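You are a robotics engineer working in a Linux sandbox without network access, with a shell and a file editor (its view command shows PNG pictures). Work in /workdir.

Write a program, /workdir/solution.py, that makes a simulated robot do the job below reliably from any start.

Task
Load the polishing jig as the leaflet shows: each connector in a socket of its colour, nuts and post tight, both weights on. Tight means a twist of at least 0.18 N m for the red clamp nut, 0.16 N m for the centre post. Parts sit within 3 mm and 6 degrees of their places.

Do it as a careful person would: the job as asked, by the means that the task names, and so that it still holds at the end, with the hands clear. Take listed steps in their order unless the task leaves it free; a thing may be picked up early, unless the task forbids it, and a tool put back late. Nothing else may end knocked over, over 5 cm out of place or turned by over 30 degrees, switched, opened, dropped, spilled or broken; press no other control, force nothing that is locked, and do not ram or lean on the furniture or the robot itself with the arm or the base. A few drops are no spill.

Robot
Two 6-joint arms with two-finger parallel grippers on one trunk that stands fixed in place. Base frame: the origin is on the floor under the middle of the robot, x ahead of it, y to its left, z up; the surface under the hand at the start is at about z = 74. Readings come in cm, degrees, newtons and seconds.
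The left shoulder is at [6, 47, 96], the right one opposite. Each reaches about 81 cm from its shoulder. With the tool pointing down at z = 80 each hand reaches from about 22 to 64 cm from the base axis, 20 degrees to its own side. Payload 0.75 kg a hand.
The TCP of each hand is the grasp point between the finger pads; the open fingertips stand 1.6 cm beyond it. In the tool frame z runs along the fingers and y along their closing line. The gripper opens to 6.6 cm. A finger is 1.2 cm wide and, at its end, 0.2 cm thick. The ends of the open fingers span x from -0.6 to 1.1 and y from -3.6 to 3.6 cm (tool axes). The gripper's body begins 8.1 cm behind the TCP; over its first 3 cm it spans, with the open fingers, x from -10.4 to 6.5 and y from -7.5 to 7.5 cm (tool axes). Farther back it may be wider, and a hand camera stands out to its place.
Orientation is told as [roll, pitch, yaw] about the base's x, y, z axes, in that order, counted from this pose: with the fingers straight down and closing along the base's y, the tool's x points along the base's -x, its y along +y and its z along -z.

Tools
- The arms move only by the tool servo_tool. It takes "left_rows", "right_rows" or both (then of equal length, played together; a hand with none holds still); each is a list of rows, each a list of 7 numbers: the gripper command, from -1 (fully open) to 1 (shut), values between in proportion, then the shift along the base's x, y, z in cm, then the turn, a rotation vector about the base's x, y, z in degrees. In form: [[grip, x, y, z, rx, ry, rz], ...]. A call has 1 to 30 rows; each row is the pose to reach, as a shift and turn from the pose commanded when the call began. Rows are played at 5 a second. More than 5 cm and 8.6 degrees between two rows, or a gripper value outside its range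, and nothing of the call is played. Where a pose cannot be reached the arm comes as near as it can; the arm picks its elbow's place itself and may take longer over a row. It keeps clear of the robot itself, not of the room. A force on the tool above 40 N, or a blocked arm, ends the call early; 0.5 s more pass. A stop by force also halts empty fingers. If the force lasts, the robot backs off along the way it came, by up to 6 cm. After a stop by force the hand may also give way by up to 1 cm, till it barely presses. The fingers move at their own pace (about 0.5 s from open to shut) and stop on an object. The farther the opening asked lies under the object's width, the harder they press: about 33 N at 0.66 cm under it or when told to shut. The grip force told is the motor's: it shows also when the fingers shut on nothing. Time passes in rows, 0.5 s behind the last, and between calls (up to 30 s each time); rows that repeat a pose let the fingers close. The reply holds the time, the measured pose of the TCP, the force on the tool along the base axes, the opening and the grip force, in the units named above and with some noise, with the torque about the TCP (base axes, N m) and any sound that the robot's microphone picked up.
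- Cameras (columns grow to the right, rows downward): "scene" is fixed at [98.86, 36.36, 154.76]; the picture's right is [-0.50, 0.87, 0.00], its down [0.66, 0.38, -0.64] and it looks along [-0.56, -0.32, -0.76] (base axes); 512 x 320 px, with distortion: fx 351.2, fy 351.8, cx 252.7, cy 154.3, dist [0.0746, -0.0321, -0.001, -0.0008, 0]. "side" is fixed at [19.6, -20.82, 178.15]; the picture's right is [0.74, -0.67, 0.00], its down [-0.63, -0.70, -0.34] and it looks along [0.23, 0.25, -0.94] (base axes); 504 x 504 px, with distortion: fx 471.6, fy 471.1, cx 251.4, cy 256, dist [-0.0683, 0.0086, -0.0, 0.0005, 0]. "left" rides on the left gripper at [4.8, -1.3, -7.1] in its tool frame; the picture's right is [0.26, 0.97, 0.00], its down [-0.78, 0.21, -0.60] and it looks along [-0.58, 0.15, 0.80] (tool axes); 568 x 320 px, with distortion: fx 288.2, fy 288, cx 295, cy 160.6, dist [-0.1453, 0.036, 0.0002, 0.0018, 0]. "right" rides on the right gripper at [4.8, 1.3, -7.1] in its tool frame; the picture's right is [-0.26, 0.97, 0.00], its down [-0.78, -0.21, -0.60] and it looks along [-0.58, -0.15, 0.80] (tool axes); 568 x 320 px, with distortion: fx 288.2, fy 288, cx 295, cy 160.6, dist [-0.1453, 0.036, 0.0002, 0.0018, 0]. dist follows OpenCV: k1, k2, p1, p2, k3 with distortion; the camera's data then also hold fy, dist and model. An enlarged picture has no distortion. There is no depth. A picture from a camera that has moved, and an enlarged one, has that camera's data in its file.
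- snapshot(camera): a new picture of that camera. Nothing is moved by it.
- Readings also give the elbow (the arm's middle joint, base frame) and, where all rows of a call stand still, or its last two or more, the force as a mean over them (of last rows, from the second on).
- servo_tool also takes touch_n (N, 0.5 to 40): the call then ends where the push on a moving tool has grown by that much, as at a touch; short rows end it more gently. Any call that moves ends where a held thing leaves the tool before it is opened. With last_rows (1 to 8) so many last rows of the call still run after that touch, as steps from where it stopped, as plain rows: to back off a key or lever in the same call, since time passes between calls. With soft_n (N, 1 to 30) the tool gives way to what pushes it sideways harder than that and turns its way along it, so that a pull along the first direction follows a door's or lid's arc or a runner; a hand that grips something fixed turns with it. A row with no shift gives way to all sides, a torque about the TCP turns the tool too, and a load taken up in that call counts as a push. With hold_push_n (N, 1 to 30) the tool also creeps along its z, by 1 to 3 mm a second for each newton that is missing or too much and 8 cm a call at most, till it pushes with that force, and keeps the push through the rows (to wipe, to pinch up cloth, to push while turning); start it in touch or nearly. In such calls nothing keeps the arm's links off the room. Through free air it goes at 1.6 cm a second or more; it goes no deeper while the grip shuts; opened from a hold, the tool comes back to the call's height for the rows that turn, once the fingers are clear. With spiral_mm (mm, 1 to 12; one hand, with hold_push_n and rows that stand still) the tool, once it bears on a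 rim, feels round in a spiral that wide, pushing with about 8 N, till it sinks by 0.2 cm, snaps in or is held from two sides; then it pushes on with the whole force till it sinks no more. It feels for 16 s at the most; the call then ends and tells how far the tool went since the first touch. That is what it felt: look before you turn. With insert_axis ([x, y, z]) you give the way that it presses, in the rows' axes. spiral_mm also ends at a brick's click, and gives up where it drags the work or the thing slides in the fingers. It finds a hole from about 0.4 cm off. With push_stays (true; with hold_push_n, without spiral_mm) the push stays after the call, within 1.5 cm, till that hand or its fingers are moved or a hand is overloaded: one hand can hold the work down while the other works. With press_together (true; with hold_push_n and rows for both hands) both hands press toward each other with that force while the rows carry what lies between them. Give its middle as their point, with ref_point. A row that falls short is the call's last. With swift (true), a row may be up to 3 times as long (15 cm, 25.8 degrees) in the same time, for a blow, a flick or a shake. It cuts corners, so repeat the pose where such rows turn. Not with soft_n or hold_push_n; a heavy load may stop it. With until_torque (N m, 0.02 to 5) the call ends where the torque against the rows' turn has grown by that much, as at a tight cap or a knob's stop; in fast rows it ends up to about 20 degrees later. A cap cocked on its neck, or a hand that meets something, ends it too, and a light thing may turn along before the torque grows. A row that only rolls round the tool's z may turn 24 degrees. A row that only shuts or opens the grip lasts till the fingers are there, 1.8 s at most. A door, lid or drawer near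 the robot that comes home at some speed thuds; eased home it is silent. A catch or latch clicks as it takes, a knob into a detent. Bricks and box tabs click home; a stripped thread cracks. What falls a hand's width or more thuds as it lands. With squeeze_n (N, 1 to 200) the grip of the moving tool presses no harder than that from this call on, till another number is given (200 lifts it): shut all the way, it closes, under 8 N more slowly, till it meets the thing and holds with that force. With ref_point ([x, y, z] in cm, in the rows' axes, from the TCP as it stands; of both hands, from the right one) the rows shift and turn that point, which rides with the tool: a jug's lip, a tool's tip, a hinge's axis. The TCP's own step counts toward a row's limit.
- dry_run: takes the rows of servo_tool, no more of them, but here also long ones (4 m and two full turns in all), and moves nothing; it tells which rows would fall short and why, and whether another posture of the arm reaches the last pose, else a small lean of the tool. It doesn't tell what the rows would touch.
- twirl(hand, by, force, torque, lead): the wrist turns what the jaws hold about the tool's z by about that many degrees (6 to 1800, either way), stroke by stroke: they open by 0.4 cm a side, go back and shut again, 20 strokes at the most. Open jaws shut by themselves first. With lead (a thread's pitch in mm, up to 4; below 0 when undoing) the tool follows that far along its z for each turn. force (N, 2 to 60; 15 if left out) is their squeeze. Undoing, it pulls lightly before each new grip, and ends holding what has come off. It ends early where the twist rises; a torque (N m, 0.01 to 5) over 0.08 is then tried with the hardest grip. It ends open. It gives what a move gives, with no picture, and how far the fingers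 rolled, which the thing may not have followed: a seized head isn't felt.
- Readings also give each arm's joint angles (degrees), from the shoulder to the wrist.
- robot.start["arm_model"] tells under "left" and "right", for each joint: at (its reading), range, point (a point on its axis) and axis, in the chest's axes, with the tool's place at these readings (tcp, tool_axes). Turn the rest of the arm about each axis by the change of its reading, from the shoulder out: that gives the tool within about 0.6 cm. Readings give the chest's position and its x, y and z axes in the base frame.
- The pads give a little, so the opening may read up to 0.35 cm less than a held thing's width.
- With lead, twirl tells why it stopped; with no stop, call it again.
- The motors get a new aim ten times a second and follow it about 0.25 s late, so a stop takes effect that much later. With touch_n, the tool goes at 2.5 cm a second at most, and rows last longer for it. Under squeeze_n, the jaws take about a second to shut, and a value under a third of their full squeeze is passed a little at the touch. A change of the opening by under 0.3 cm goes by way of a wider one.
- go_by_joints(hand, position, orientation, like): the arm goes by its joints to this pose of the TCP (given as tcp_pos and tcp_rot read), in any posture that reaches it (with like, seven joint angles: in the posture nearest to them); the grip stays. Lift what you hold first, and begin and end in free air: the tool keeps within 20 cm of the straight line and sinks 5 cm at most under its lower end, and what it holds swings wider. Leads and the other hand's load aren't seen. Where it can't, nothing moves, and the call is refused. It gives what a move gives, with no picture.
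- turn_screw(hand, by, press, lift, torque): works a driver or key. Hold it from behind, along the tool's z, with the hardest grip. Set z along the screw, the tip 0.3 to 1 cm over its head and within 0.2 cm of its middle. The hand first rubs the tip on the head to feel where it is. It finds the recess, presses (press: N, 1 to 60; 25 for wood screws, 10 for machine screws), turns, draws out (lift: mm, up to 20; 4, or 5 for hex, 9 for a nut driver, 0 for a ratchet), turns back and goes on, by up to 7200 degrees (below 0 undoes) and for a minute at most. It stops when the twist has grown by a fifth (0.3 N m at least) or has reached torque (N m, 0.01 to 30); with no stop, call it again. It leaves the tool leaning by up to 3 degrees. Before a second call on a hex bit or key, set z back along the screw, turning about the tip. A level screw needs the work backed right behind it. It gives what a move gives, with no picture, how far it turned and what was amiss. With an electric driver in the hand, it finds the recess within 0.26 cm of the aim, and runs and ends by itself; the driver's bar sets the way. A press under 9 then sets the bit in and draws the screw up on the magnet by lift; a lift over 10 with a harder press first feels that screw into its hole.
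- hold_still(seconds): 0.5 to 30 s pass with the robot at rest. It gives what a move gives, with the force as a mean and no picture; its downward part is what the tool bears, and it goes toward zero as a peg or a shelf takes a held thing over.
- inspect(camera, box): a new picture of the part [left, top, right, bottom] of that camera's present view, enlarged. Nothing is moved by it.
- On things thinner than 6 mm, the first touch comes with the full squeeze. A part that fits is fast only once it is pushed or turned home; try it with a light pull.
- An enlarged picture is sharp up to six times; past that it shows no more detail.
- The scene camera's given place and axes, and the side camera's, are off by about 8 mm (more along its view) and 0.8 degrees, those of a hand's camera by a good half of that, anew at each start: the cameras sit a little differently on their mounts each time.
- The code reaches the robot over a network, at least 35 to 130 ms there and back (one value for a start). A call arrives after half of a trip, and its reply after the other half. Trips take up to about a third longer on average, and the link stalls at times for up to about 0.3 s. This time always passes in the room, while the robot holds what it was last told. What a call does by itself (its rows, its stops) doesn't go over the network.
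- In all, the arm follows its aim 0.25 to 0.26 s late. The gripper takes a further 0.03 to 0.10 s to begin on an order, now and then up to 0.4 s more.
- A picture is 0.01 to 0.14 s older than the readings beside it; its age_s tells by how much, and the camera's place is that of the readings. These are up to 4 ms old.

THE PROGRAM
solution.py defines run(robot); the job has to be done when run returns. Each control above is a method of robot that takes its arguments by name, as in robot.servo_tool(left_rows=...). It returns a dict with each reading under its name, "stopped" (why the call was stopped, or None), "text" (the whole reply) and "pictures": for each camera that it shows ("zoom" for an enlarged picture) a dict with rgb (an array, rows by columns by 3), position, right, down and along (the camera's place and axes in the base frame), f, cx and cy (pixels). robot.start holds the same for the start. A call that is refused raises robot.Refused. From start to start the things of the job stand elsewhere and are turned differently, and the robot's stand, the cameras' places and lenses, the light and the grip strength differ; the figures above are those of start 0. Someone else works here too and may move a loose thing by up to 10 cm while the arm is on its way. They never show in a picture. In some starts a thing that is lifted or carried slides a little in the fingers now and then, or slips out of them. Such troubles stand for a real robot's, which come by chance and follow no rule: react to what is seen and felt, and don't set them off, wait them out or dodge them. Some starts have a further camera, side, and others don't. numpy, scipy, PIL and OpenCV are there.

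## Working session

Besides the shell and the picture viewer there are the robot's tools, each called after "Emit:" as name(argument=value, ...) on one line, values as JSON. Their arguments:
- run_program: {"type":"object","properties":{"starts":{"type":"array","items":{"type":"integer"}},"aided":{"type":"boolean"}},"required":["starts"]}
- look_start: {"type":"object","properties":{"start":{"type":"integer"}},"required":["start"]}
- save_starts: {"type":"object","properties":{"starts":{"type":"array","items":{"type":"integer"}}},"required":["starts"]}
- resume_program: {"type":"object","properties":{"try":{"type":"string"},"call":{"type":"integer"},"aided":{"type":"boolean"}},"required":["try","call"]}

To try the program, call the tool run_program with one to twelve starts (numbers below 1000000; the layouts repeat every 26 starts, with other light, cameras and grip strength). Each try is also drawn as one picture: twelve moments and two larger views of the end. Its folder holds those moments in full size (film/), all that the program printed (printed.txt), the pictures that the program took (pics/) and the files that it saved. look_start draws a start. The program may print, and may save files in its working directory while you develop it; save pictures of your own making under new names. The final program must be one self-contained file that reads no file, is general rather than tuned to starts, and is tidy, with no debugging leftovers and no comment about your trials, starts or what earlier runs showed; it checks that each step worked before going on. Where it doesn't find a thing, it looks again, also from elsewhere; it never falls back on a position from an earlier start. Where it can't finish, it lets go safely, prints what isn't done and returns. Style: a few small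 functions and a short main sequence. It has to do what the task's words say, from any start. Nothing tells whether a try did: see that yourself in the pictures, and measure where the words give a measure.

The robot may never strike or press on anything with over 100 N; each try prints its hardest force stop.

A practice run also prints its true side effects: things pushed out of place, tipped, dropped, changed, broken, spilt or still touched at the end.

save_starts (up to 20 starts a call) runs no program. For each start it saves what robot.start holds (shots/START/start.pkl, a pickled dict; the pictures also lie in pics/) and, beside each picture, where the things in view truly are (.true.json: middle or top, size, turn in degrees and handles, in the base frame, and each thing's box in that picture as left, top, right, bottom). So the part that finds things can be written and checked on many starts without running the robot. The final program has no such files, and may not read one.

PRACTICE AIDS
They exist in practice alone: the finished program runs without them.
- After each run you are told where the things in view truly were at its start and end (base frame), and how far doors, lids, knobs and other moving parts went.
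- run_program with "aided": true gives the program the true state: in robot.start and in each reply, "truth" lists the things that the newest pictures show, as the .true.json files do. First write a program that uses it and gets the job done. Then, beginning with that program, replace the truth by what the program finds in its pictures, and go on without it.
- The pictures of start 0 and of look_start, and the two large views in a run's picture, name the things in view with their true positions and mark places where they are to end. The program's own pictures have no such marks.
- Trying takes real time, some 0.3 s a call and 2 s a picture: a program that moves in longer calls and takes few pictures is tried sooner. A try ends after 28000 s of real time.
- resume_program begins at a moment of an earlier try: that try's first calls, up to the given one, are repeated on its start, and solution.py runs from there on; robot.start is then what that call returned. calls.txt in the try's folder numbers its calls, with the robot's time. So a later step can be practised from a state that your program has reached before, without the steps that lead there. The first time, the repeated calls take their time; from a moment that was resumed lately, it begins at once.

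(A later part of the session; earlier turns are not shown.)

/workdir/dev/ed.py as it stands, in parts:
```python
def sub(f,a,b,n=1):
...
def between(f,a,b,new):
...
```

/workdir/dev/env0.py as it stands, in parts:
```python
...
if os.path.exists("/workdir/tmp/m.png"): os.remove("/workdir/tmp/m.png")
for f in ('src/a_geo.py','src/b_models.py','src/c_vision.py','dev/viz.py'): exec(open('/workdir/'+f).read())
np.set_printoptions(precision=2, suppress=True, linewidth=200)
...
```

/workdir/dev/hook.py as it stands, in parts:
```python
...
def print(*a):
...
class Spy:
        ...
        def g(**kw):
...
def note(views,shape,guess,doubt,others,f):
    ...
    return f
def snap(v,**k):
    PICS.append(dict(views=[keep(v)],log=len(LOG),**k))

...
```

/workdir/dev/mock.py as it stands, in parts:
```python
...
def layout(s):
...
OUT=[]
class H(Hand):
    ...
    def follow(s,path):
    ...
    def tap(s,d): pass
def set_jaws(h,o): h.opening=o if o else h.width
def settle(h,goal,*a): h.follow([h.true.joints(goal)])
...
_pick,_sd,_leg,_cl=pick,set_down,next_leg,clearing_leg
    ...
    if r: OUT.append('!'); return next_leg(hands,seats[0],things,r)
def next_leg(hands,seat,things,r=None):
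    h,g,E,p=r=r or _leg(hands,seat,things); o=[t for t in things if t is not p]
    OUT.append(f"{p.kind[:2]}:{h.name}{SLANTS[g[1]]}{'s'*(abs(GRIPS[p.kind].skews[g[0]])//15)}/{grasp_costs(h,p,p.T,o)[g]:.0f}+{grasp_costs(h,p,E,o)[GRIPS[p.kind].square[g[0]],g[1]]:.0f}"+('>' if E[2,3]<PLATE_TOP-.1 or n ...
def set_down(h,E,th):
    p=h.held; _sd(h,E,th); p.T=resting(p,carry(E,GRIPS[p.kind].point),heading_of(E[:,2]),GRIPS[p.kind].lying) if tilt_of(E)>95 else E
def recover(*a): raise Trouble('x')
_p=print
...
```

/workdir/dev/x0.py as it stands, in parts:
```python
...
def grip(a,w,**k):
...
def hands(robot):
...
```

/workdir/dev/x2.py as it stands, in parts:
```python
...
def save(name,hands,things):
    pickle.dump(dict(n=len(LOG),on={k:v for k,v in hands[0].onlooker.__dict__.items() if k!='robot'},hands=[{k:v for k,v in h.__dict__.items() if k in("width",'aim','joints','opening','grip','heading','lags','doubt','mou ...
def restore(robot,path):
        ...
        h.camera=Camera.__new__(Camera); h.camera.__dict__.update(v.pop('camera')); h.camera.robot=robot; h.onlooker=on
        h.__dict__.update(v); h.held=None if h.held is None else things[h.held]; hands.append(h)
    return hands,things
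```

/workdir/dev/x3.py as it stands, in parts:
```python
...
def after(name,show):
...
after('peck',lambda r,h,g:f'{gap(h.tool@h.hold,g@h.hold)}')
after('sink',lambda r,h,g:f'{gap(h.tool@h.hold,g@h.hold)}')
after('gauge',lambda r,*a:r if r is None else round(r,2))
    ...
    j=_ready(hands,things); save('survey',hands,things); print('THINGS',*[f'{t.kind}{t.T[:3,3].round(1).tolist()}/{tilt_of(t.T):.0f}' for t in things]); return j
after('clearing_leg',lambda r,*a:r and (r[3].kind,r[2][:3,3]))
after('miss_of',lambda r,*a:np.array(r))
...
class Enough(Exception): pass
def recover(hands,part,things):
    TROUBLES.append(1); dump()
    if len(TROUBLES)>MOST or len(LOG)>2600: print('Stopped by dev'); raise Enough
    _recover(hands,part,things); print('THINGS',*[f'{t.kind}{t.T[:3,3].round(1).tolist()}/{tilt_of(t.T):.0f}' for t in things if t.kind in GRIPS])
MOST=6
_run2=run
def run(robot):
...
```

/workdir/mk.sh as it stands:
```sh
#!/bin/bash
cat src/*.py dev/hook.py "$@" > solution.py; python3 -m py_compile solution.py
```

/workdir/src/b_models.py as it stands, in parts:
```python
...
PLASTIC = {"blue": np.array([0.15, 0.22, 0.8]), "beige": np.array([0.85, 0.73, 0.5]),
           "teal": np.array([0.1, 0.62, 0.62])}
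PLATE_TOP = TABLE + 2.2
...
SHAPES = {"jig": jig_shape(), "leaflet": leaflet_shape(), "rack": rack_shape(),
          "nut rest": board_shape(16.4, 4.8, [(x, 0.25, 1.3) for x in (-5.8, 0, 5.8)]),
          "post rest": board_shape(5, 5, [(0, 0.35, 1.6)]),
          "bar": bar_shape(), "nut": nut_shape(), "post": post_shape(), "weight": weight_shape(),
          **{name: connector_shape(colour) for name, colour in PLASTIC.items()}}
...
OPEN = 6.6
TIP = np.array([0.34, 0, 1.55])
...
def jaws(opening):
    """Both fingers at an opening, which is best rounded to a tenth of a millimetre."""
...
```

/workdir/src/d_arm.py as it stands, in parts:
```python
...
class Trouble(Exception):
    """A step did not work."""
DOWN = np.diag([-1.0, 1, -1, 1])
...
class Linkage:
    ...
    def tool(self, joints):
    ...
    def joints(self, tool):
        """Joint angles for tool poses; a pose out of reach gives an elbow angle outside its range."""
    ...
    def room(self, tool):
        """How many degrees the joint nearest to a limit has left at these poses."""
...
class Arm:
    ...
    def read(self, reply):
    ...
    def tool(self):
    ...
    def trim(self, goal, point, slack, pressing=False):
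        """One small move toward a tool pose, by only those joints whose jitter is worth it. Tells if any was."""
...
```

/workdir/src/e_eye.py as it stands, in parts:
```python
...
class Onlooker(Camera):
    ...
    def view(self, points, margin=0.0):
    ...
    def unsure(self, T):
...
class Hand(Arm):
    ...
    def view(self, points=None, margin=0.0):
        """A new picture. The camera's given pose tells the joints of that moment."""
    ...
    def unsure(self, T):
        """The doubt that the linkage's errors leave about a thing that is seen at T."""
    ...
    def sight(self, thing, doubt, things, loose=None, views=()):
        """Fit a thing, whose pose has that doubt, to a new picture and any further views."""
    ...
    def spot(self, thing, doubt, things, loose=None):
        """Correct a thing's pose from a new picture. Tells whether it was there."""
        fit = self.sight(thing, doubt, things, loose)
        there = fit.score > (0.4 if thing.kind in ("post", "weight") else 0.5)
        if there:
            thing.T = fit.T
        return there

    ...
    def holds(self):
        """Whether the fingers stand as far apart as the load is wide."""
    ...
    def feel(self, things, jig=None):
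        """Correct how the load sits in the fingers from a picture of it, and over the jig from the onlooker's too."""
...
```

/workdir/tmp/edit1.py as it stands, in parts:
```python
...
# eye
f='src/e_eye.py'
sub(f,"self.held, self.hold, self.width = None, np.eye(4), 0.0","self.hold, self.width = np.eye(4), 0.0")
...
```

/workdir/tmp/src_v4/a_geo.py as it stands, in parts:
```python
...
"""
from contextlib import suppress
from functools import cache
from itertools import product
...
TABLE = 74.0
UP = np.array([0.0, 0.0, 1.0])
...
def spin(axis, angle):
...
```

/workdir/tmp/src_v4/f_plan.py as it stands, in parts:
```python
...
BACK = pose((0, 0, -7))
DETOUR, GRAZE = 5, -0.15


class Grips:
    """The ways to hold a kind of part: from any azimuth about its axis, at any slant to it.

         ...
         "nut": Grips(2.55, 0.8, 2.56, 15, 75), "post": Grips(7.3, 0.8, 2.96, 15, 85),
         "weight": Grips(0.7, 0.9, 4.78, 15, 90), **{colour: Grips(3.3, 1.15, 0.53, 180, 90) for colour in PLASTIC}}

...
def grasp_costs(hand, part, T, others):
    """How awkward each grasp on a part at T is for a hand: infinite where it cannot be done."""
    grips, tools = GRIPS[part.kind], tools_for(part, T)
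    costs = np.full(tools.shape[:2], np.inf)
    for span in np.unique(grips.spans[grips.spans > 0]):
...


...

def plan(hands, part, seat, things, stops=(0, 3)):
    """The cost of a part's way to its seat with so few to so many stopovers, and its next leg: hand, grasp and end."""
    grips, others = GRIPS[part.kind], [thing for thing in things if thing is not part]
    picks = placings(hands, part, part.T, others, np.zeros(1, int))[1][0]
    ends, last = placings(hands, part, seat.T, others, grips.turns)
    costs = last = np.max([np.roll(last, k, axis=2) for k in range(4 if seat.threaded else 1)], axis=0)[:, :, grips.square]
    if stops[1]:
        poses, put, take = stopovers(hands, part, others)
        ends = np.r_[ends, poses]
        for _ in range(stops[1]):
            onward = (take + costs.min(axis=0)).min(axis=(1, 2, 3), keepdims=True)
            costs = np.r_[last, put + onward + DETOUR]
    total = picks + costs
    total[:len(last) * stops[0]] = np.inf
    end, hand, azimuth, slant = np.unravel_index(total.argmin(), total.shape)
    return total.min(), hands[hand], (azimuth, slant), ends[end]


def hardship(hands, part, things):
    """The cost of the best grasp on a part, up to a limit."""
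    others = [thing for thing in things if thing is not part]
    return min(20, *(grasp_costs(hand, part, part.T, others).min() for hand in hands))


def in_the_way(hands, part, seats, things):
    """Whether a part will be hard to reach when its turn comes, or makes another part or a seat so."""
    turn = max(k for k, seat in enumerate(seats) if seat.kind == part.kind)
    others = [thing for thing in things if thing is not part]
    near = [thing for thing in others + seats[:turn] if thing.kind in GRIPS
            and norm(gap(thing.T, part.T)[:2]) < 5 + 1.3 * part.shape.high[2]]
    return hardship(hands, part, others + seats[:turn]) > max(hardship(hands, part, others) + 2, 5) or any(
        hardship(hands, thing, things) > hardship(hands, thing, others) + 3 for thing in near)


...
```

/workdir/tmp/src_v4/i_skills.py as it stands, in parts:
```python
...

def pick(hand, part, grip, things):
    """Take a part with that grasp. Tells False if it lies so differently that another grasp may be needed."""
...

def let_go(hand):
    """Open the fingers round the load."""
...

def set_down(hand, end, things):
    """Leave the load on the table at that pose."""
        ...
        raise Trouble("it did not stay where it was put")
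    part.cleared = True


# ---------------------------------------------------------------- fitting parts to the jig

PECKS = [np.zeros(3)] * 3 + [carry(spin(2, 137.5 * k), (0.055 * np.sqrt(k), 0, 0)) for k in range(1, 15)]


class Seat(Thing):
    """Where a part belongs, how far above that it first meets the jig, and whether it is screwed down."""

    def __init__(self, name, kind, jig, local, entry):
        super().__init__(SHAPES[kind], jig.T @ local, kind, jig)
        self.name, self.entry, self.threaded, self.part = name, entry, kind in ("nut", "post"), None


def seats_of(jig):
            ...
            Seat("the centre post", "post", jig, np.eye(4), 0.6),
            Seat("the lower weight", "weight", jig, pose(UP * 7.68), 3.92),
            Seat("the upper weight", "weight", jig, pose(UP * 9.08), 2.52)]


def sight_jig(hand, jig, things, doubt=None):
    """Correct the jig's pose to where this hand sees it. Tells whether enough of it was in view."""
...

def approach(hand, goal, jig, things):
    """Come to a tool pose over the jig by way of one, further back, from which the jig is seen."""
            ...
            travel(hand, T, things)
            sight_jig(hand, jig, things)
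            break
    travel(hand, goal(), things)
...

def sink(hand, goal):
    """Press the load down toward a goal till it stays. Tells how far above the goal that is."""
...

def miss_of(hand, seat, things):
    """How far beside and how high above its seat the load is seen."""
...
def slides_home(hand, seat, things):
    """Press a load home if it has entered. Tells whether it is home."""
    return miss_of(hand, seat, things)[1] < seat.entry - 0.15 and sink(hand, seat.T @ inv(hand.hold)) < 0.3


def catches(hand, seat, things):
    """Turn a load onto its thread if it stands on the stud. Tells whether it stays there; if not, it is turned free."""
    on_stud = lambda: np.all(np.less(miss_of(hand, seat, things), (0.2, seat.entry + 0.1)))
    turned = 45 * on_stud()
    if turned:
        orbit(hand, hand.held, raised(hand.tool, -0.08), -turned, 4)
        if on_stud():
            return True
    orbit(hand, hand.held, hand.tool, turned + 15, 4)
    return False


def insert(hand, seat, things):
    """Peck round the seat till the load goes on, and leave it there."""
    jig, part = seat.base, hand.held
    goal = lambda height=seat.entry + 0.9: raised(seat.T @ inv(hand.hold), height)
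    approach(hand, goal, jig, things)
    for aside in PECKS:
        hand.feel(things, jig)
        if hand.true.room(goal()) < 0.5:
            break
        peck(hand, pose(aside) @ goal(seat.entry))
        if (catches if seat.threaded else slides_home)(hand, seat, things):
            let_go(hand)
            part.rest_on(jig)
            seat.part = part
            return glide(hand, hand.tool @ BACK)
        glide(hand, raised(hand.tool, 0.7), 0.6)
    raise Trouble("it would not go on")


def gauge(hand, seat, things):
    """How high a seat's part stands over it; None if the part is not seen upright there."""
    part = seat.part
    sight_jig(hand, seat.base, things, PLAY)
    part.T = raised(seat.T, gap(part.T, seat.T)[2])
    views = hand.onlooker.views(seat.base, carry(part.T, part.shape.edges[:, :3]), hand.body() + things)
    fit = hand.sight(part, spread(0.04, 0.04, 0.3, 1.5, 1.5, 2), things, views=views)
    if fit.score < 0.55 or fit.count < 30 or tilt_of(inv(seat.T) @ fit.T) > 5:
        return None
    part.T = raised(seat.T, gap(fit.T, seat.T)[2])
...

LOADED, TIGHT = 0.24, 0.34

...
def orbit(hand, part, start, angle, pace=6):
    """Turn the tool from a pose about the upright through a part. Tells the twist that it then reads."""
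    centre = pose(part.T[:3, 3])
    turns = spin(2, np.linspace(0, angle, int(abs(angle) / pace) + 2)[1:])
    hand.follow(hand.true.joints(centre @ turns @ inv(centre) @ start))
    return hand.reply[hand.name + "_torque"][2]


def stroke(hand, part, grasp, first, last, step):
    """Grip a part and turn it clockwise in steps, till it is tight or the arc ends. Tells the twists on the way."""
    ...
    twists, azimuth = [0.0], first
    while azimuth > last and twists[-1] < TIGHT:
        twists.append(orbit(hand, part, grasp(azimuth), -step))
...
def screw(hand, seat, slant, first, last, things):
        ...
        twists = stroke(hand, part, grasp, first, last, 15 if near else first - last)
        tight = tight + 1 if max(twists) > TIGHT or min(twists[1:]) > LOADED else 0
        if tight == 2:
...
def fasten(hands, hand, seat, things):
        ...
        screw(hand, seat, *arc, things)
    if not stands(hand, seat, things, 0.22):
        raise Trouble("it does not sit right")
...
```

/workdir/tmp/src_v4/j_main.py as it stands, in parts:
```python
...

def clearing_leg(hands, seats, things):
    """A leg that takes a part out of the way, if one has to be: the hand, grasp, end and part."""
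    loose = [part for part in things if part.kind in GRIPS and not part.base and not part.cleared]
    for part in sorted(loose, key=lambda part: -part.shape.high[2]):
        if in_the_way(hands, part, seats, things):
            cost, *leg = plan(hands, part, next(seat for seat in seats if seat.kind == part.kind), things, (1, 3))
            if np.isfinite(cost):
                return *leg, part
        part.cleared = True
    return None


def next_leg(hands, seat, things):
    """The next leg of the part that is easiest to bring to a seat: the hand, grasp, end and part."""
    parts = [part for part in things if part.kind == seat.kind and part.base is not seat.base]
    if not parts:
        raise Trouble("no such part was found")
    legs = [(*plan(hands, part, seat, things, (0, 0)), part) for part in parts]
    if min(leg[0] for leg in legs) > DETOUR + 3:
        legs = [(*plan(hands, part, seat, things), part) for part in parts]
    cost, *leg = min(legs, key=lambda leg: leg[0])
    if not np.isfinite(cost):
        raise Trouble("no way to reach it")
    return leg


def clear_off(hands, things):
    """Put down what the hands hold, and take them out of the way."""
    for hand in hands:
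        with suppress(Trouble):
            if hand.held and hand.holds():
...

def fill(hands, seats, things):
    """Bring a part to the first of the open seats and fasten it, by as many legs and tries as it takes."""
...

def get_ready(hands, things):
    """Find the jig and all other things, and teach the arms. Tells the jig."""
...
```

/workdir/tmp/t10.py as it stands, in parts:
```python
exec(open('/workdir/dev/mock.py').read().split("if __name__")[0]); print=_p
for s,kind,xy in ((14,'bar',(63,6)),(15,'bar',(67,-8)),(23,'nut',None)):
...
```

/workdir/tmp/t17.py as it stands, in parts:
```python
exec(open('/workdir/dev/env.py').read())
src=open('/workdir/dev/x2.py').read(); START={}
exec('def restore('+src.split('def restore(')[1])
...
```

```bash
cd /workdir && cat > tmp/edit2.py <<'EOF'
import sys; sys.path.insert(0,'dev')
from ed import *
f='src/e_eye.py'
sub(f,"""        there = fit.score > (0.4 if thing.kind in ("post", "weight") else 0.5)
        if there:
            thing.T = fit.T
        return there""","""        if fit.score > 0.4:
            thing.T = fit.T
        return fit.score > 0.4""")
f='src/a_geo.py'
sub(f,"from contextlib import suppress\n","from collections import namedtuple\nfrom contextlib import suppress\n")
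f='src/f_plan.py'
sub(f,"DETOUR, GRAZE = 5, -0.15\n",'''DETOUR, GRAZE = 5, -0.15

# One move of a part: who takes it how, and where to. In a rough one the grasp is that for a lump lying there.
Leg = namedtuple("Leg", "cost hand part grip end lump", defaults=[None])
''')
sub(f,'''"weight": Grips(0.7, 0.9, 4.78, 15, 90), **{colour: Grips(3.3, 1.15, 0.53, 180, 90) for colour in PLASTIC}}''','''"weight": Grips(0.7, 0.9, 4.78, 15, 90), "lump": Grips(0.5, 1.1, 5.3, 15, 90),
         **{colour: Grips(3.4, 1.15, 0.53, 180, 90) for colour in PLASTIC}}''')
sub(f,"    grips, tools = GRIPS[part.kind], tools_for(part, T)\n    costs = np.full","    grips, tools = GRIPS[part.kind], tools_for(part, raised(T, max(0, -height_of(part.shape, T))))\n    costs = np.full")
between(f,"def plan(hands","def hardship",'''def plan(hands, part, seat, things, stops=(0, 3)):
    """The next leg of a part's cheapest way to its seat, with so few to so many stopovers."""
    grips, others = GRIPS[part.kind], [thing for thing in things if thing is not part]
    ends, last = placings(hands, part, seat.T, others, grips.turns)
    last = np.max([np.roll(last, k, axis=2) for k in range(4 if seat.threaded else 1)], axis=0)
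    costs = last = last[:, :, grips.square]
    if stops[1]:
        poses, put, take = stopovers(hands, part, others)
        ends = np.r_[ends, poses]
        for _ in range(stops[1]):
            onward = (take + costs.min(axis=0)).min(axis=(1, 2, 3), keepdims=True)
            costs = np.r_[last, put + onward + DETOUR]
    total = costs + [grasp_costs(hand, part, part.T, others) for hand in hands]
    total[:len(last) * stops[0]] = np.inf
    end, hand, *grip = np.unravel_index(total.argmin(), total.shape)
    return Leg(total.min(), hands[hand], part, tuple(grip), ends[end])


def rough_plan(hands, part, things):
    """A leg that brings a part nearer by any pinch: at its middle, or else toward its end nearest to a shoulder."""
    outline = carry(part.T, part.shape.skin)[:, :2]
    middle = (outline.min(axis=0) + outline.max(axis=0)) / 2
    tips = [outline[norm(outline - hand.true.foot[:2, 3]).argmin()] for hand in hands]
    lumps = [Thing(SHAPES["weight"], pose((*(0.4 * middle + 0.6 * tip), TABLE)), "lump", part)
             for tip in (middle, *tips)]
    ends, put, _ = stopovers(hands, lumps[0], things)
    total = np.array([put + [grasp_costs(hand, lump, lump.T, things) for hand in hands] for lump in lumps])
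    total[1:] += 3
    lump, end, hand, *grip = np.unravel_index(total.argmin(), total.shape)
    return Leg(total.min(), hands[hand], part, tuple(grip), ends[end], lumps[lump])


''')
f='src/i_skills.py'
between(f,"def pick(hand","def let_go",'''def reach_for(hand, part, grasp, span, things):
    """Shut the fingers on a part with a grasp that follows it. Tells False if it lies too differently for that."""
    planned = part.T
    set_jaws(hand, gape(span))
    travel(hand, grasp() @ BACK, things)
    locate(hand, part, things)
    if norm(gap(part.T, planned) / (0.8, 0.8, 0.8, 8, 8, 8)) > 1:
        return False
    glide(hand, grasp() @ pose((0, 0, -2.5)))
    if not hand.spot(part, spread(0.05, 0.05, 0.02, 0.3, 0.3, 1), things):
        raise Trouble("the part is not where it was")
    glide(hand, grasp(), 0.6)
    settle(hand, grasp(), pose(TIP))
    set_jaws(hand, 0)
    return True


def pick(hand, part, grip, things):
    """Take a part with that grasp. Tells whether the hand has it."""
    grips = GRIPS[part.kind]
    hand.width, span = grips.widths[grip[0]], grips.spans[grip[0]]
    if not reach_for(hand, part, lambda: tools_for(part, part.T)[grip], span, things):
        return False
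    if not hand.holds():
        set_jaws(hand, gape(span))
        glide(hand, hand.tool @ BACK)
        return False
    part.T = part.T @ spin(2, grips.skews[grip[0]])
    hand.take(part)
    glide(hand, raised(hand.tool, 3), 0.6)
    hand.feel(things)
    return True


''')
sub(f,'''    part.cleared = True


# ---''','''    part.cleared = True


def haul(leg, things):
    """Do a rough leg, after which the part lies in some way near its end."""
    hand, part, grasp = leg.hand, leg.part, lambda T: tools_for(leg.lump, T)[leg.grip]
    hand.width = OPEN
    if reach_for(hand, part, lambda: grasp(leg.lump.T), OPEN, things):
        hand.held, hand.hold = part, inv(hand.tool) @ part.T
        glide(hand, raised(hand.tool, 3), 0.6)
        travel(hand, raised(grasp(leg.end), 3), things)
        glide(hand, raised(grasp(leg.end), 0.3), 0.6)
        let_go(hand)


# ---''')
sub(f,'pose(UP * 7.68), 3.92)','pose(UP * 7.78), 3.82)')
sub(f,'pose(UP * 9.08), 2.52)','pose(UP * 9.18), 2.42)')
between(f,"def sight_jig","def approach",'''def sight_jig(hand, jig, things, doubt):
    """Correct the jig's pose to where this hand sees it; by more than the doubt only if much of it is in view."""
    fit = hand.sight(jig, doubt, things)
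    step = gap(fit.T, jig.T)
    if fit.score > 0.7 and fit.count > (120 if step @ inv(doubt) @ step < 20 else 400):
        jig.T = fit.T


''')
sub(f,"            sight_jig(hand, jig, things)\n","            sight_jig(hand, jig, things, PLAY + hand.unsure(jig.T))\n")
between(f,"def sink(","def miss_of",'''def sink(hand, seat):
    """Press the load down till it stays, and longer if that is half way. Tells how far above its seat that is."""
    above, stalls = lambda: gap(hand.tool @ hand.hold, seat.T)[2], 0
    while stalls < (4 if 0.3 < above() < seat.entry - 0.3 else 2):
        height = above()
        aim = max(height - 0.35 - 0.25 * stalls, -0.3 - 0.2 * stalls)
        hand.trim(raised(seat.T @ inv(hand.hold), aim), hand.hold, FINE, pressing=True)
        stalls = stalls + 1 if height - above() < 0.1 else 0
    return above()


''')
sub(f,"sink(hand, seat.T @ inv(hand.hold)) < 0.3","sink(hand, seat) < 0.3")
between(f,"def catches(","def gauge",'''def catches(hand, seat, things):
    """Turn a load onto its thread if it stands on the stud. Tells whether it stays there; if not, it is turned free."""
    on_stud = lambda: np.all(np.less(miss_of(hand, seat, things), (0.25, seat.entry + 0.3)))
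    if not on_stud():
        return False
    orbit(hand, hand.held, raised(hand.tool, -0.08), -45, 4)
    if on_stud():
        return True
    orbit(hand, hand.held, hand.tool, 60, 4)
    return False


def feel_in(hand, seat, goal, things):
    """Peck round the seat till the load goes on."""
    for aside in PECKS:
        if hand.true.room(goal(seat.entry + 0.9)) < 0.5:
            break
        peck(hand, pose(aside) @ goal(seat.entry))
        if (catches if seat.threaded else slides_home)(hand, seat, things):
            return
        glide(hand, raised(hand.tool, 0.7), 0.6)
        hand.feel(things, seat.base)
    raise Trouble("it would not go on")


def insert(hand, seat, things):
    """Leave the load on its seat. One that slides out of the fingers there is left for a look to judge."""
    jig, part, goal = seat.base, hand.held, lambda height: raised(seat.T @ inv(hand.hold), height)
    approach(hand, lambda: goal(seat.entry + 0.9), jig, things)
    hand.feel(things, jig)
    try:
        feel_in(hand, seat, goal, things)
    except Trouble:
        if hand.holds():
            raise
    let_go(hand)
    seat.part, part.T = part, raised(seat.T, seat.entry * seat.threaded)
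    part.rest_on(jig)
    glide(hand, hand.tool @ BACK)


''')
sub(f,"LOADED, TIGHT = 0.24, 0.34","LOADED, TIGHT, HARDEST = 0.22, 0.33, 0.42")
sub(f,"twists[-1] < TIGHT:","twists[-1] < HARDEST:")
sub(f,"min(twists[1:]) > LOADED","np.mean(twists[1:]) > LOADED")
sub(f,"stands(hand, seat, things, 0.22)","stands(hand, seat, things, 0.25)")
between(f,"    centre = pose(part.T[:3, 3])\n    turns","def stroke",'''    centre = pose(part.T[:3, 3])
    path = centre @ spin(2, np.linspace(0, angle, int(abs(angle) / pace) + 2)[1:]) @ inv(centre) @ start
    hand.follow(hand.true.joints(path)[np.minimum.accumulate(hand.true.room(path)) > -0.5])
    return hand.reply[hand.name + "_torque"][2]


''')
f='src/j_main.py'
between(f,"def clearing_leg","def clear_off",'''def clearing_leg(hands, seats, things):
    """A leg that takes a part out of the way or brings it within reach, if one has to be."""
    loose = [part for part in things if part.kind in GRIPS and not part.base and not part.cleared]
    for part in sorted(loose, key=lambda part: -part.shape.high[2]):
        leg = None
        if hardship(hands, part, things) == HOPELESS:
            leg = rough_plan(hands, part, things)
        elif in_the_way(hands, part, seats, things):
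            leg = plan(hands, part, next(seat for seat in seats if seat.kind == part.kind), things, (1, 3))
        if leg and np.isfinite(leg.cost):
            return leg
        part.cleared = True
    return None


def next_leg(hands, seat, things):
    """The next leg of the part that is easiest to bring to a seat: straight, with stopovers or roughly."""
    parts = [part for part in things if part.kind == seat.kind and part.base is not seat.base]
    if not parts:
        raise Trouble("no such part was found")
    for planner, limit in ((lambda part: plan(hands, part, seat, things, (0, 0)), DETOUR + 3),
                           (lambda part: plan(hands, part, seat, things), np.inf),
                           (lambda part: rough_plan(hands, part, things), np.inf)):
        leg = min(map(planner, parts), key=lambda leg: leg.cost)
        if leg.cost < limit:
            return leg
    raise Trouble("no way to reach it")


''')
between(f,"def fill(","def get_ready",'''def carry_out(hands, leg, seat, things):
    """Move a part by one leg, which may end on the seat."""
    park([hand for hand in hands if hand is not leg.hand], things)
    if leg.lump:
        haul(leg, things)
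        recover(hands, leg.part, things)
    elif pick(leg.hand, leg.part, leg.grip, things):
        if norm(gap(leg.end, seat.T)[:3]) > 0.1:
            set_down(leg.hand, leg.end, things)
        else:
            seat.T = leg.end
            insert(leg.hand, seat, things)


def fill(hands, seats, things):
    """Bring a part to the first of the open seats and fasten it, by as many legs and tries as it takes."""
    hand, seat = hands[0], seats[0]
    for _ in range(20):
        part = seat.part
        try:
            if not part:
                leg = clearing_leg(hands, seats, things) or next_leg(hands, seat, things)
                hand, part = leg.hand, leg.part
                carry_out(hands, leg, seat, things)
            if seat.part:
                return fasten(hands, hand, seat, things)
        except Trouble as trouble:
            print(f"Trouble with {seat.name}: {trouble}.")
            recover(hands, None if seat.part else part, things)
    raise Trouble("it did not work in several tries")


''')
f='src/f_plan.py'
sub(f,"DETOUR, GRAZE = 5, -0.15","DETOUR, HOPELESS, GRAZE = 5, 20, -0.15")
sub(f,"return min(20, *(","return min(HOPELESS, *(")
# dev
f='dev/x2.py'
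sub(f,"'heading','lags',","'heading','sent',")
sub(f,"after('sink',lambda r,h,g:f'{gap(h.tool@h.hold,g@h.hold)}')","after('sink',lambda r,h,s:f'{gap(h.tool@h.hold,s.T)}')")
sub(f,"after('clearing_leg',lambda r,*a:r and (r[3].kind,r[2][:3,3]))","after('clearing_leg',lambda r,*a:r and (r.part.kind,r.end[:3,3],bool(r.lump)))\ntrace('haul',lambda l,t:f'{l.hand.name} {l.part.kind} az{AZIMUTHS[l.grip[0]]} sl{SLANTS[l.grip[1]]} {l.lump.T[:3,3]} {l.cost:.1f}')")
sub(f,"h.__dict__.update(v); h.held=","h.__dict__.update(v); h.sent=v.get('sent',h.told.tool(h.aim)); h.held=")
f='dev/hook.py'
sub(f,"def snap(v,**k):","""_Fit=Fit
def Fit(views,shape,guess,doubt,others=(),*a,**k):
    f=_Fit(views,shape,guess,doubt,others,*a,**k)
    if not DEPTH[0]: note(views,shape,guess,doubt,others,f)
    return f
def snap(v,**k):""")
f='dev/mock.py'
between(f,"def next_leg(hands,seat,things,r=None)","def set_down",'''def next_leg(hands,seat,things,r=None):
    r=r or _leg(hands,seat,things); h,g,E,p=r.hand,r.grip,r.end,r.part; o=[t for t in things if t is not p]
    if r.lump: OUT.append(f'HAUL {p.kind} {h.name} az{AZIMUTHS[g[0]]} sl{SLANTS[g[1]]} {r.cost:.1f} {(r.lump.T-p.T)[:2,3]}'); h.target=p; return r
    OUT.append(f"{p.kind[:2]}:{h.name}{SLANTS[g[1]]}{'s'*(abs(GRIPS[p.kind].skews[g[0]])//15)}/{grasp_costs(h,p,p.T,o)[g]:.0f}+{grasp_costs(h,p,E,o)[GRIPS[p.kind].square[g[0]],g[1]]:.0f}"+('>' if E[2,3]<PLATE_TOP-.1 or norm(gap(E,seat.T)[:3])>.1 else '')); h.target=p; h.width=GRIPS[p.kind].widths[g[0]]; return r
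''')
sub(f,"def recover(*a): raise Trouble('x')","""def recover(hands,part,things):
    if sys._getframe(1).f_code.co_name!='carry_out': raise Trouble('x')
    part.T=raised(part.T,-height_of(part.shape,part.T))
    for h in hands:
        if h.tool[2,3]<TABLE+20: glide(h,h.tool@BACK)
    park(hands,things)""")
sub(f,"def set_jaws(h,o): h.opening=o if o else h.width","def set_jaws(h,o): h.opening=o if o else min(h.width,5.6)")
EOF
python3 tmp/edit2.py && ./mk.sh dev/x2.py dev/x3.py && (OMP_NUM_THREADS=1 python3 dev/mock.py '[15]' & OMP_NUM_THREADS=1 python3 dev/mock.py '[11]'; wait)
```

```text
Traceback (most recent call last):
  File "/workdir/tmp/edit2.py", line 257, in <module>
    sub(f,"after('sink',lambda r,h,g:f'{gap(h.tool@h.hold,g@h.hold)}')","after('sink',lambda r,h,s:f'{gap(h.tool@h.hold,s.T)}')")
    ~~~^^^^^^^^^^^^^^^^^^^^^^^^^^^^^^^^^^^^^^^^^^^^^^^^^^^^^^^^^^^^^^^^^^^^^^^^^^^^^^^^^^^^^^^^^^^^^^^^^^^^^^^^^^^^^^^^^^^^^^^^^^
  File "/workdir/dev/ed.py", line 2, in sub
    s=open(f).read(); assert s.count(a)>=1,(f,a); open(f,'w').write(s.replace(a,b,n))
                             ^^^^^^^^^^^^^
AssertionError: ('dev/x2.py', "after('sink',lambda r,h,g:f'{gap(h.tool@h.hold,g@h.hold)}')")
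```

```bash
cd /workdir && grep -n "after('sink'\|after('clearing_leg'" dev/*.py | cut -c1-60; python3 - <<'EOF'
s=open('/workdir/tmp/edit2.py').read()
i=s.index("""sub(f,"after('sink'""")
t="import sys; sys.path.insert(0,'dev')\nfrom ed import *\nf='dev/x3.py'\n"+s[i:]
t=t.replace('''sub(f,"h.__dict__.update(v); h.held="''','''sub('dev/x2.py',"h.__dict__.update(v); h.held="''')
open('/workdir/tmp/edit3.py','w').write(t)
EOF
python3 tmp/edit3.py && ./mk.sh dev/x2.py dev/x3.py && (OMP_NUM_THREADS=1 python3 dev/mock.py '[15]' & OMP_NUM_THREADS=1 python3 dev/mock.py '[11]'; wait)
```

```text
dev/x3.py:18:after('sink',lambda r,h,g:f'{gap(h.tool@h.hold,
dev/x3.py:33:after('clearing_leg',lambda r,*a:r and (r[3].ki
15 (56, -8) bl:L10/0+0> bl:R30/0+1 bl:L15/0+0> bl:R40/1+3 be:L50/3+4 be:L40/2+3 te:L50/1+4 te:L15/0+0> te:R20/0+1 ba:R35/2+3 ba:R25/1+1 Trouble with the bar on the teal connectors: no way to reach it. nu:R35/1+1 ~R105 nu:R35/2+1 ~R120 nu:L40/3+1> nu:R20/0+1 ~R135 po:R25/0+1 ~R135 we:R25/0+1 we:R30/2+2 cpu 56
11 (51, -8) ! po:L30/1+0> ! nu:R40/6+1> bl:R45/3+1 bl:L40/2+4 be:L35/1+2 be:L35/1+2 te:L40/1+2 te:L10/0+0> te:R10/1+0 ba:R30/1+1 ba:L35/2+3 ba:L50sss/7+4 nu:R25/0+1 ~R135 nu:R20/1+0 ~R135 nu:L50/3+3 ~R135 po:R15/0+1 ~R135 we:R15/0+0 we:R30/1+2 cpu 63
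```

```bash
cd /workdir && cat > tmp/t19.py <<'EOF'
exec(open('/workdir/dev/mock.py').read().split("if __name__")[0])
TH,jig=layout(15); hands=[H(-1),H(1)]
for t in TH: _p(t.kind,t.T[:3,3],heading_of(t.T[:,0]).round(),tilt_of(t.T).round())
part=max((t for t in TH if t.kind=='bar'),key=lambda t:t.T[0,3])
leg=rough_plan(hands,part,TH); _p(leg.cost)
for h in hands:
  for dx in (0,-.5,-1):
    for dy in (-2,0,2):
        lump=Thing(SHAPES['weight'],pose((*part.T[:2,3]+(dx,dy),TABLE)),'lump')
        tools=tools_for(lump,lump.T); room=h.true.room(tools); ok=(room>1)&(tools[...,2,2]<-.2)
        if ok.any():
            fr=[elbow_room(h,tools[ok],5.3,o) for o in (TH,[t for t in TH if t is not part],[part],[jig],[t for t in TH if t.kind=='leaflet'],[])]
            _p(h.name,dx,dy,ok.sum(),np.unique(AZIMUTHS[np.where(ok)[0]]),np.unique(SLANTS[np.where(ok)[1]]),[f.max().round(2) for f in fr])
EOF
python3 tmp/t19.py; ls shots/15/pics
```

```text
stand [ 5.  0. 74.] 0.0 0.0
jig [56.  -8.  76.2] 0.0 0.0
leaflet [74.3 -7.8 74. ] 0.0 0.0
nut rest [ 49.5 -31.5  74. ] 90.0 0.0
post rest [ 57.5 -24.5  74. ] 0.0 0.0
blue [52.2 19.8 74.6] -122.0 0.0
blue [53.7 14.7 74.6] -122.0 0.0
bar [44.2  2.4 74. ] -92.0 0.0
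beige [50.3 16.8 74.6] -122.0 0.0
beige [57.5 20.8 74.6] -122.0 0.0
bar [43.1 -8.1 74. ] -128.0 0.0
teal [54.1 22.9 74.6] -122.0 0.0
teal [55.6 17.7 74.6] -122.0 0.0
bar [66.8 -8.4 74. ] -71.0 0.0
weight [ 66.6  -19.5   73.98] -112.0 0.0
weight [ 50.5  -47.7   73.98] -102.0 0.0
nut [62.4   5.3  73.94] 62.0 0.0
nut [ 36.   -17.2   73.94] 97.0 0.0
nut [ 75.1  -50.    73.94] 176.0 0.0
post [ 60.  -35.6  74. ] 144.0 0.0
rack [53.9  18.78 74.  ] -122.0 0.0
inf
R 0 -2 30 [ 15  30  45 195 225] [-70 -65 -60 -55 -50 -45 -40  40  45  50  55  60  65  70  75] [np.float64(-0.13), np.float64(-0.13), np.float64(0.29), np.float64(-0.13), np.float64(0.76), np.float64(0.76)]
R 0 0 18 [ 15  30  45 195 225] [-65 -60 -55 -50 -45  45  50  55  60  65  70] [np.float64(-0.32), np.float64(-0.32), np.float64(-0.15), np.float64(-0.32), np.float64(0.48), np.float64(0.48)]
R -0.5 -2 38 [ 15  30  45  60 195 225 240] [-70 -65 -60 -55 -50 -45 -40  40  45  50  55  60  65  70  75] [np.float64(-0.15), np.float64(-0.15), np.float64(0.62), np.float64(-0.15), np.float64(0.76), np.float64(0.76)]
R -0.5 0 20 [ 15  30  45 195 225] [-70 -65 -60 -55 -50 -45  45  50  55  60  65  70] [np.float64(-0.44), np.float64(-0.44), np.float64(-0.15), np.float64(-0.44), np.float64(0.48), np.float64(0.48)]
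R -0.5 2 5 [ 30  45 225] [-65 -50  50  65] [np.float64(-0.65), np.float64(-0.65), np.float64(-0.13), np.float64(-0.65), np.float64(0.19), np.float64(0.19)]
R -1 -2 52 [  0  15  30  45  60 180 195 225 240] [-75 -70 -65 -60 -55 -50 -45 -40 -35  35  40  45  50  55  60  65  70  75] [np.float64(-0.15), np.float64(-0.15), np.float64(0.65), np.float64(-0.15), np.float64(1.04), np.float64(1.04)]
R -1 0 26 [ 15  30  45 195 225] [-70 -65 -60 -55 -50 -45 -40  40  45  50  55  60  65  70  75] [np.float64(-0.15), np.float64(-0.15), np.float64(-0.09), np.float64(-0.15), np.float64(0.76), np.float64(0.76)]
R -1 2 11 [ 15  30  45 195 210 225] [-65 -55 -50 -45  45  50  55  60  65  70] [np.float64(-0.35), np.float64(-0.15), np.float64(-0.17), np.float64(-0.15), np.float64(0.48), np.float64(0.48)]
000_left.json
000_left.png
000_left.true.json
000_right.json
000_right.png
000_right.true.json
000_scene.json
000_scene.png
000_scene.true.json
000_side.json
000_side.png
000_side.true.json
```

```bash
cd /workdir && cat > tmp/t20.py <<'EOF'
exec(open('/workdir/dev/mock.py').read().split("if __name__")[0])
TH,jig=layout(15); hands=[H(-1),H(1)]; h=hands[1]
part=max((t for t in TH if t.kind=='bar'),key=lambda t:t.T[0,3])
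def show(thing,span):
    tools=tools_for(thing,thing.T); room=h.true.room(tools); ok=(room>-1)&(tools[...,2,2]<-.2)
    for a,s in zip(*np.where(ok)):
        if SLANTS[s] in (-60,-55,-50,-45,-40,-35,30,35,40,45,50,55):
          T=tools[a,s][None]
          _p(AZIMUTHS[a],SLANTS[s],'hd',heading_of(T[0,:,2]).round(),'room',room[a,s].round(1),h.true.joints(T)[0].round(),'jaws',clearance(jaws(gape(span)),T,[jig]),clearance(jaws(gape(span)),T@pose(-UP*2),[jig]),'palm',clearance(h.palm,T,[jig]),clearance(h.palm,T@pose(-UP*6),[jig]),'part',clearance(jaws(gape(span)),T,[part]),clearance(jaws(span),T,[part]))
show(part,5.6)
_p()
show(Thing(SHAPES['weight'],pose((*carry(part.T,(2.2,0,0))[:2],TABLE)),'lump'),5.3)
EOF
python3 tmp/t20.py
```

```text
90 45 hd 19.0 room 0.9 [ 36.  68.  44. -27.  26.  37.] jaws [-0.25] [0.31] palm [-0.33] [0.77] part [0.46] [-0.]
90 50 hd 19.0 room 2.6 [ 36.  67.  51. -44.  19.  53.] jaws [-0.71] [-0.03] palm [-0.54] [0.33] part [0.46] [-0.]
90 55 hd 19.0 room 2.1 [ 37.  66.  55. -71.  15.  81.] jaws [-1.04] [-0.47] palm [-0.57] [-0.01] part [0.46] [-0.]
105 40 hd 34.0 room -0.6 [32. 70. 39.  2. 32. -4.] jaws [-0.72] [-0.58] palm [0.09] [1.95] part [0.32] [-0.11]
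105 45 hd 34.0 room 2.4 [32. 67. 47.  4. 21. -5.] jaws [-0.72] [-0.52] palm [-0.33] [1.93] part [0.32] [-0.12]
120 45 hd 49.0 room 0.0 [ 28.  69.  42.  31.  29. -43.] jaws [-0.72] [-0.21] palm [0.64] [2.11] part [0.33] [-0.02]
120 50 hd 49.0 room 1.8 [ 28.  67.  49.  47.  22. -59.] jaws [-0.72] [-0.19] palm [0.] [2.15] part [0.33] [-0.02]
120 55 hd 49.0 room 2.6 [ 27.  67.  54.  70.  19. -82.] jaws [-1.04] [-0.59] palm [-0.56] [2.01] part [0.33] [-0.01]
270 -60 hd 19.0 room 3.0 [  37.   66.   60. -106.   16.  -64.] jaws [-0.76] [-0.74] palm [-1.75] [-0.49] part [0.46] [-0.]
270 -55 hd 19.0 room 1.8 [ 37.  66.  57. -76.  15. -94.] jaws [-0.64] [-0.59] palm [-1.53] [0.41] part [0.46] [-0.]
270 -50 hd 19.0 room 3.0 [  36.   66.   52.  -47.   18. -123.] jaws [-0.7] [-0.3] palm [-1.54] [1.63] part [0.46] [-0.]
270 -45 hd 19.0 room 1.6 [  36.   68.   47.  -29.   25. -141.] jaws [-0.48] [0.1] palm [-1.08] [2.01] part [0.46] [-0.]
270 -40 hd 19.0 room -1.0 [  36.   70.   39.  -19.   34. -151.] jaws [-0.] [0.46] palm [-1.16] [2.03] part [0.47] [-0.]
300 -60 hd 49.0 room 2.3 [27. 67. 58. 99. 19. 69.] jaws [-0.83] [-0.73] palm [-1.07] [2.01] part [0.34] [-0.01]
300 -55 hd 49.0 room 2.6 [27. 67. 55. 74. 18. 94.] jaws [-0.73] [-0.57] palm [-0.64] [2.01] part [0.33] [-0.01]
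300 -50 hd 49.0 room 2.2 [ 28.  67.  51.  50.  21. 118.] jaws [-0.73] [-0.49] palm [-0.24] [2.04] part [0.33] [-0.02]
300 -45 hd 49.0 room 0.8 [ 28.  68.  45.  33.  27. 135.] jaws [-0.73] [-0.22] palm [0.33] [2.05] part [0.33] [-0.02]

15 45 hd 15.0 room 1.7 [ 35.  68.  46. -32.  27.  43.] jaws [-0.6] [-0.86] palm [-0.34] [0.47] part [-0.35] [-0.35]
15 50 hd 15.0 room 3.2 [ 35.  66.  52. -48.  21.  60.] jaws [-0.79] [-0.86] palm [-0.6] [0.15] part [-0.36] [-0.36]
15 55 hd 15.0 room 3.8 [ 35.  66.  56. -73.  17.  85.] jaws [-0.86] [-0.86] palm [-0.51] [-0.06] part [-0.37] [-0.37]
30 40 hd 30.0 room 1.0 [31. 68. 42. -1. 30.  2.] jaws [-0.27] [-0.27] palm [0.45] [2.03] part [-0.3] [-0.34]
30 45 hd 30.0 room 3.6 [31. 66. 50. -2. 20.  2.] jaws [-0.27] [-0.23] palm [-0.14] [2.01] part [-0.35] [-0.35]
45 40 hd 45.0 room -0.9 [ 27.  70.  38.  20.  35. -30.] jaws [0.17] [0.73] palm [1.28] [2.03] part [0.03] [-0.02]
45 45 hd 45.0 room 2.0 [ 27.  67.  46.  30.  26. -40.] jaws [-0.21] [0.36] palm [0.66] [2.02] part [0.04] [-0.02]
45 50 hd 45.0 room 3.5 [ 27.  66.  52.  47.  19. -58.] jaws [-0.64] [0.04] palm [0.23] [2.08] part [0.08] [-0.05]
45 55 hd 45.0 room 2.8 [ 26.  65.  57.  74.  16. -84.] jaws [-0.81] [-0.24] palm [-0.1] [2.08] part [0.1] [-0.07]
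195 -60 hd 15.0 room 3.4 [  36.   66.   60. -103.   19.  -65.] jaws [-0.86] [-0.86] palm [-1.4] [-0.58] part [-0.38] [-0.38]
195 -55 hd 15.0 room 3.8 [ 36.  65.  57. -77.  17. -91.] jaws [-0.86] [-0.86] palm [-1.4] [0.43] part [-0.39] [-0.39]
195 -50 hd 15.0 room 3.5 [  35.   66.   54.  -52.   20. -117.] jaws [-0.86] [-0.79] palm [-1.03] [1.87] part [-0.36] [-0.36]
195 -45 hd 15.0 room 2.4 [  35.   67.   48.  -34.   26. -135.] jaws [-0.86] [-0.59] palm [-0.69] [2.] part [-0.35] [-0.35]
195 -40 hd 15.0 room 0.0 [  34.   69.   41.  -23.   34. -146.] jaws [-0.65] [-0.38] palm [-0.16] [2.02] part [-0.34] [-0.34]
225 -60 hd 45.0 room 3.7 [ 26.  66.  61. 107.  17.  63.] jaws [-0.81] [-0.32] palm [-0.26] [2.] part [0.11] [-0.09]
225 -55 hd 45.0 room 2.6 [26. 65. 58. 79. 16. 91.] jaws [-0.78] [-0.21] palm [0.24] [2.01] part [0.1] [-0.07]
225 -50 hd 45.0 room 3.8 [ 27.  65.  54.  51.  18. 119.] jaws [-0.72] [-0.17] palm [0.54] [2.3] part [0.08] [-0.05]
225 -45 hd 45.0 room 2.7 [ 27.  67.  49.  32.  24. 137.] jaws [-0.41] [0.19] palm [1.02] [2.34] part [0.04] [-0.02]
225 -40 hd 45.0 room 0.4 [ 27.  69.  41.  21.  33. 148.] jaws [-0.06] [0.52] palm [1.52] [2.71] part [0.03] [-0.02]
```

View /workdir/shots/15/pics/000_side.png

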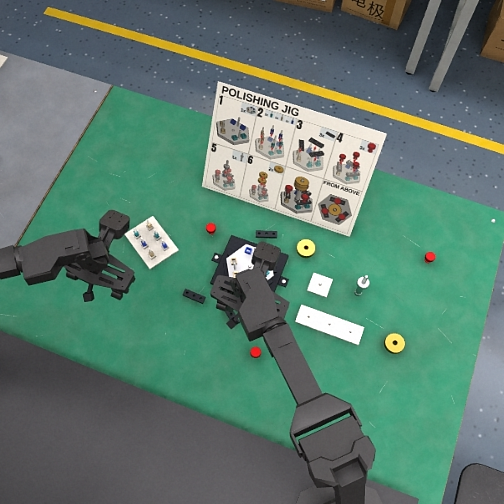

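```bash
cd /workdir && cat > tmp/t21.py <<'EOF'
exec(open('/workdir/dev/mock.py').read().split("if __name__")[0])
TH,jig=layout(15); hands=[H(-1),H(1)]; h=hands[1]
part=max((t for t in TH if t.kind=='bar'),key=lambda t:t.T[0,3]); O=[t for t in TH if t is not part]
AZ=np.arange(0,90,4.); SL=np.arange(30,66,2.)
for along in (0,.7,1.4,2.0,2.4):
  for lat in (-.5,0):
    for op in (6.6,5.4,4.4,3.4):
      best=[]
      for flip in (0,180):
        P=carry(part.T,(along,lat,.5))
        T=(pose(P)@spin(2,AZ)[:,None]@spin(1,-SL)@DOWN@spin(2,flip)@pose(TIP*(-1,0,0))@pose(-UP*1.1)).reshape(-1,4,4); A,S=[x.ravel() for x in np.meshgrid(AZ,SL,indexing='ij')]
        tips=carry(T,TIP+[(-.51,0,0),(.51,0,0)])[...,2].min(-1)-TABLE; T[:,2,3]+=np.clip(.17-tips,0,.9)
        room=h.true.room(T); ok=room>.5; T,A,S,room=T[ok],A[ok],S[ok],room[ok]
        if not len(T): continue
        cj=clearance(jaws(op),T,O); cp=clearance(h.palm,T,O); cb=clearance(jaws(op),T,[part]); m=np.minimum(np.minimum(cj,cp),cb)
        k=m.argmax(); best.append((m[k],flip,A[k],S[k],room[k],cj[k],cp[k],cb[k]))
      if best and max(best)[0]>-.1: _p(along,lat,op,np.array(max(best)))
EOF
python3 tmp/t21.py
```

```text
0 -0.5 6.6 [-0.07  0.   20.   42.    0.87 -0.03 -0.07  0.45]
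0.7 -0.5 5.4 [-0.1   0.   44.   42.    1.49 -0.1   0.64  0.12]
1.4 -0.5 5.4 [-0.01  0.   44.   40.    0.67 -0.01  1.21  0.12]
1.4 -0.5 4.4 [  0.01 180.    52.    42.     0.57   0.01   0.63   0.23]
1.4 -0.5 3.4 [-0.07  0.   40.   42.    2.55 -0.02  0.66 -0.07]
2.0 -0.5 6.6 [-0.02  0.   40.   40.    1.74 -0.02  1.15  0.14]
2.0 -0.5 5.4 [ 0.08  0.   44.   40.    1.    0.08  1.25  0.12]
2.0 -0.5 4.4 [ 0.18  0.   52.   44.    0.89  0.18  1.18  0.18]
2.0 -0.5 3.4 [ 0.16  0.   56.   52.    1.58  0.16  0.99  0.17]
2.0 0 6.6 [-0.04  0.   44.   42.    0.56 -0.04  1.07 -0.01]
2.0 0 5.4 [-0.06  0.   44.   42.    0.56 -0.02  1.07 -0.06]
2.0 0 4.4 [-0.05  0.   52.   52.    1.76  0.02  0.64 -0.05]
2.4 -0.5 6.6 [ 0.13  0.   40.   38.    0.57  0.13  1.51  0.15]
2.4 -0.5 5.4 [ 0.11  0.   44.   40.    1.21  0.11  1.26  0.12]
2.4 -0.5 4.4 [ 0.18  0.   52.   44.    1.04  0.23  1.38  0.18]
2.4 -0.5 3.4 [ 0.17  0.   56.   52.    1.67  0.17  0.97  0.17]
2.4 0 6.6 [-0.04  0.   44.   42.    0.77 -0.04  1.   -0.01]
2.4 0 5.4 [ 0.07  0.   52.   48.    0.99  0.17  0.99  0.07]
2.4 0 4.4 [ 0.07  0.   56.   56.    0.65  0.11  0.63  0.07]
```

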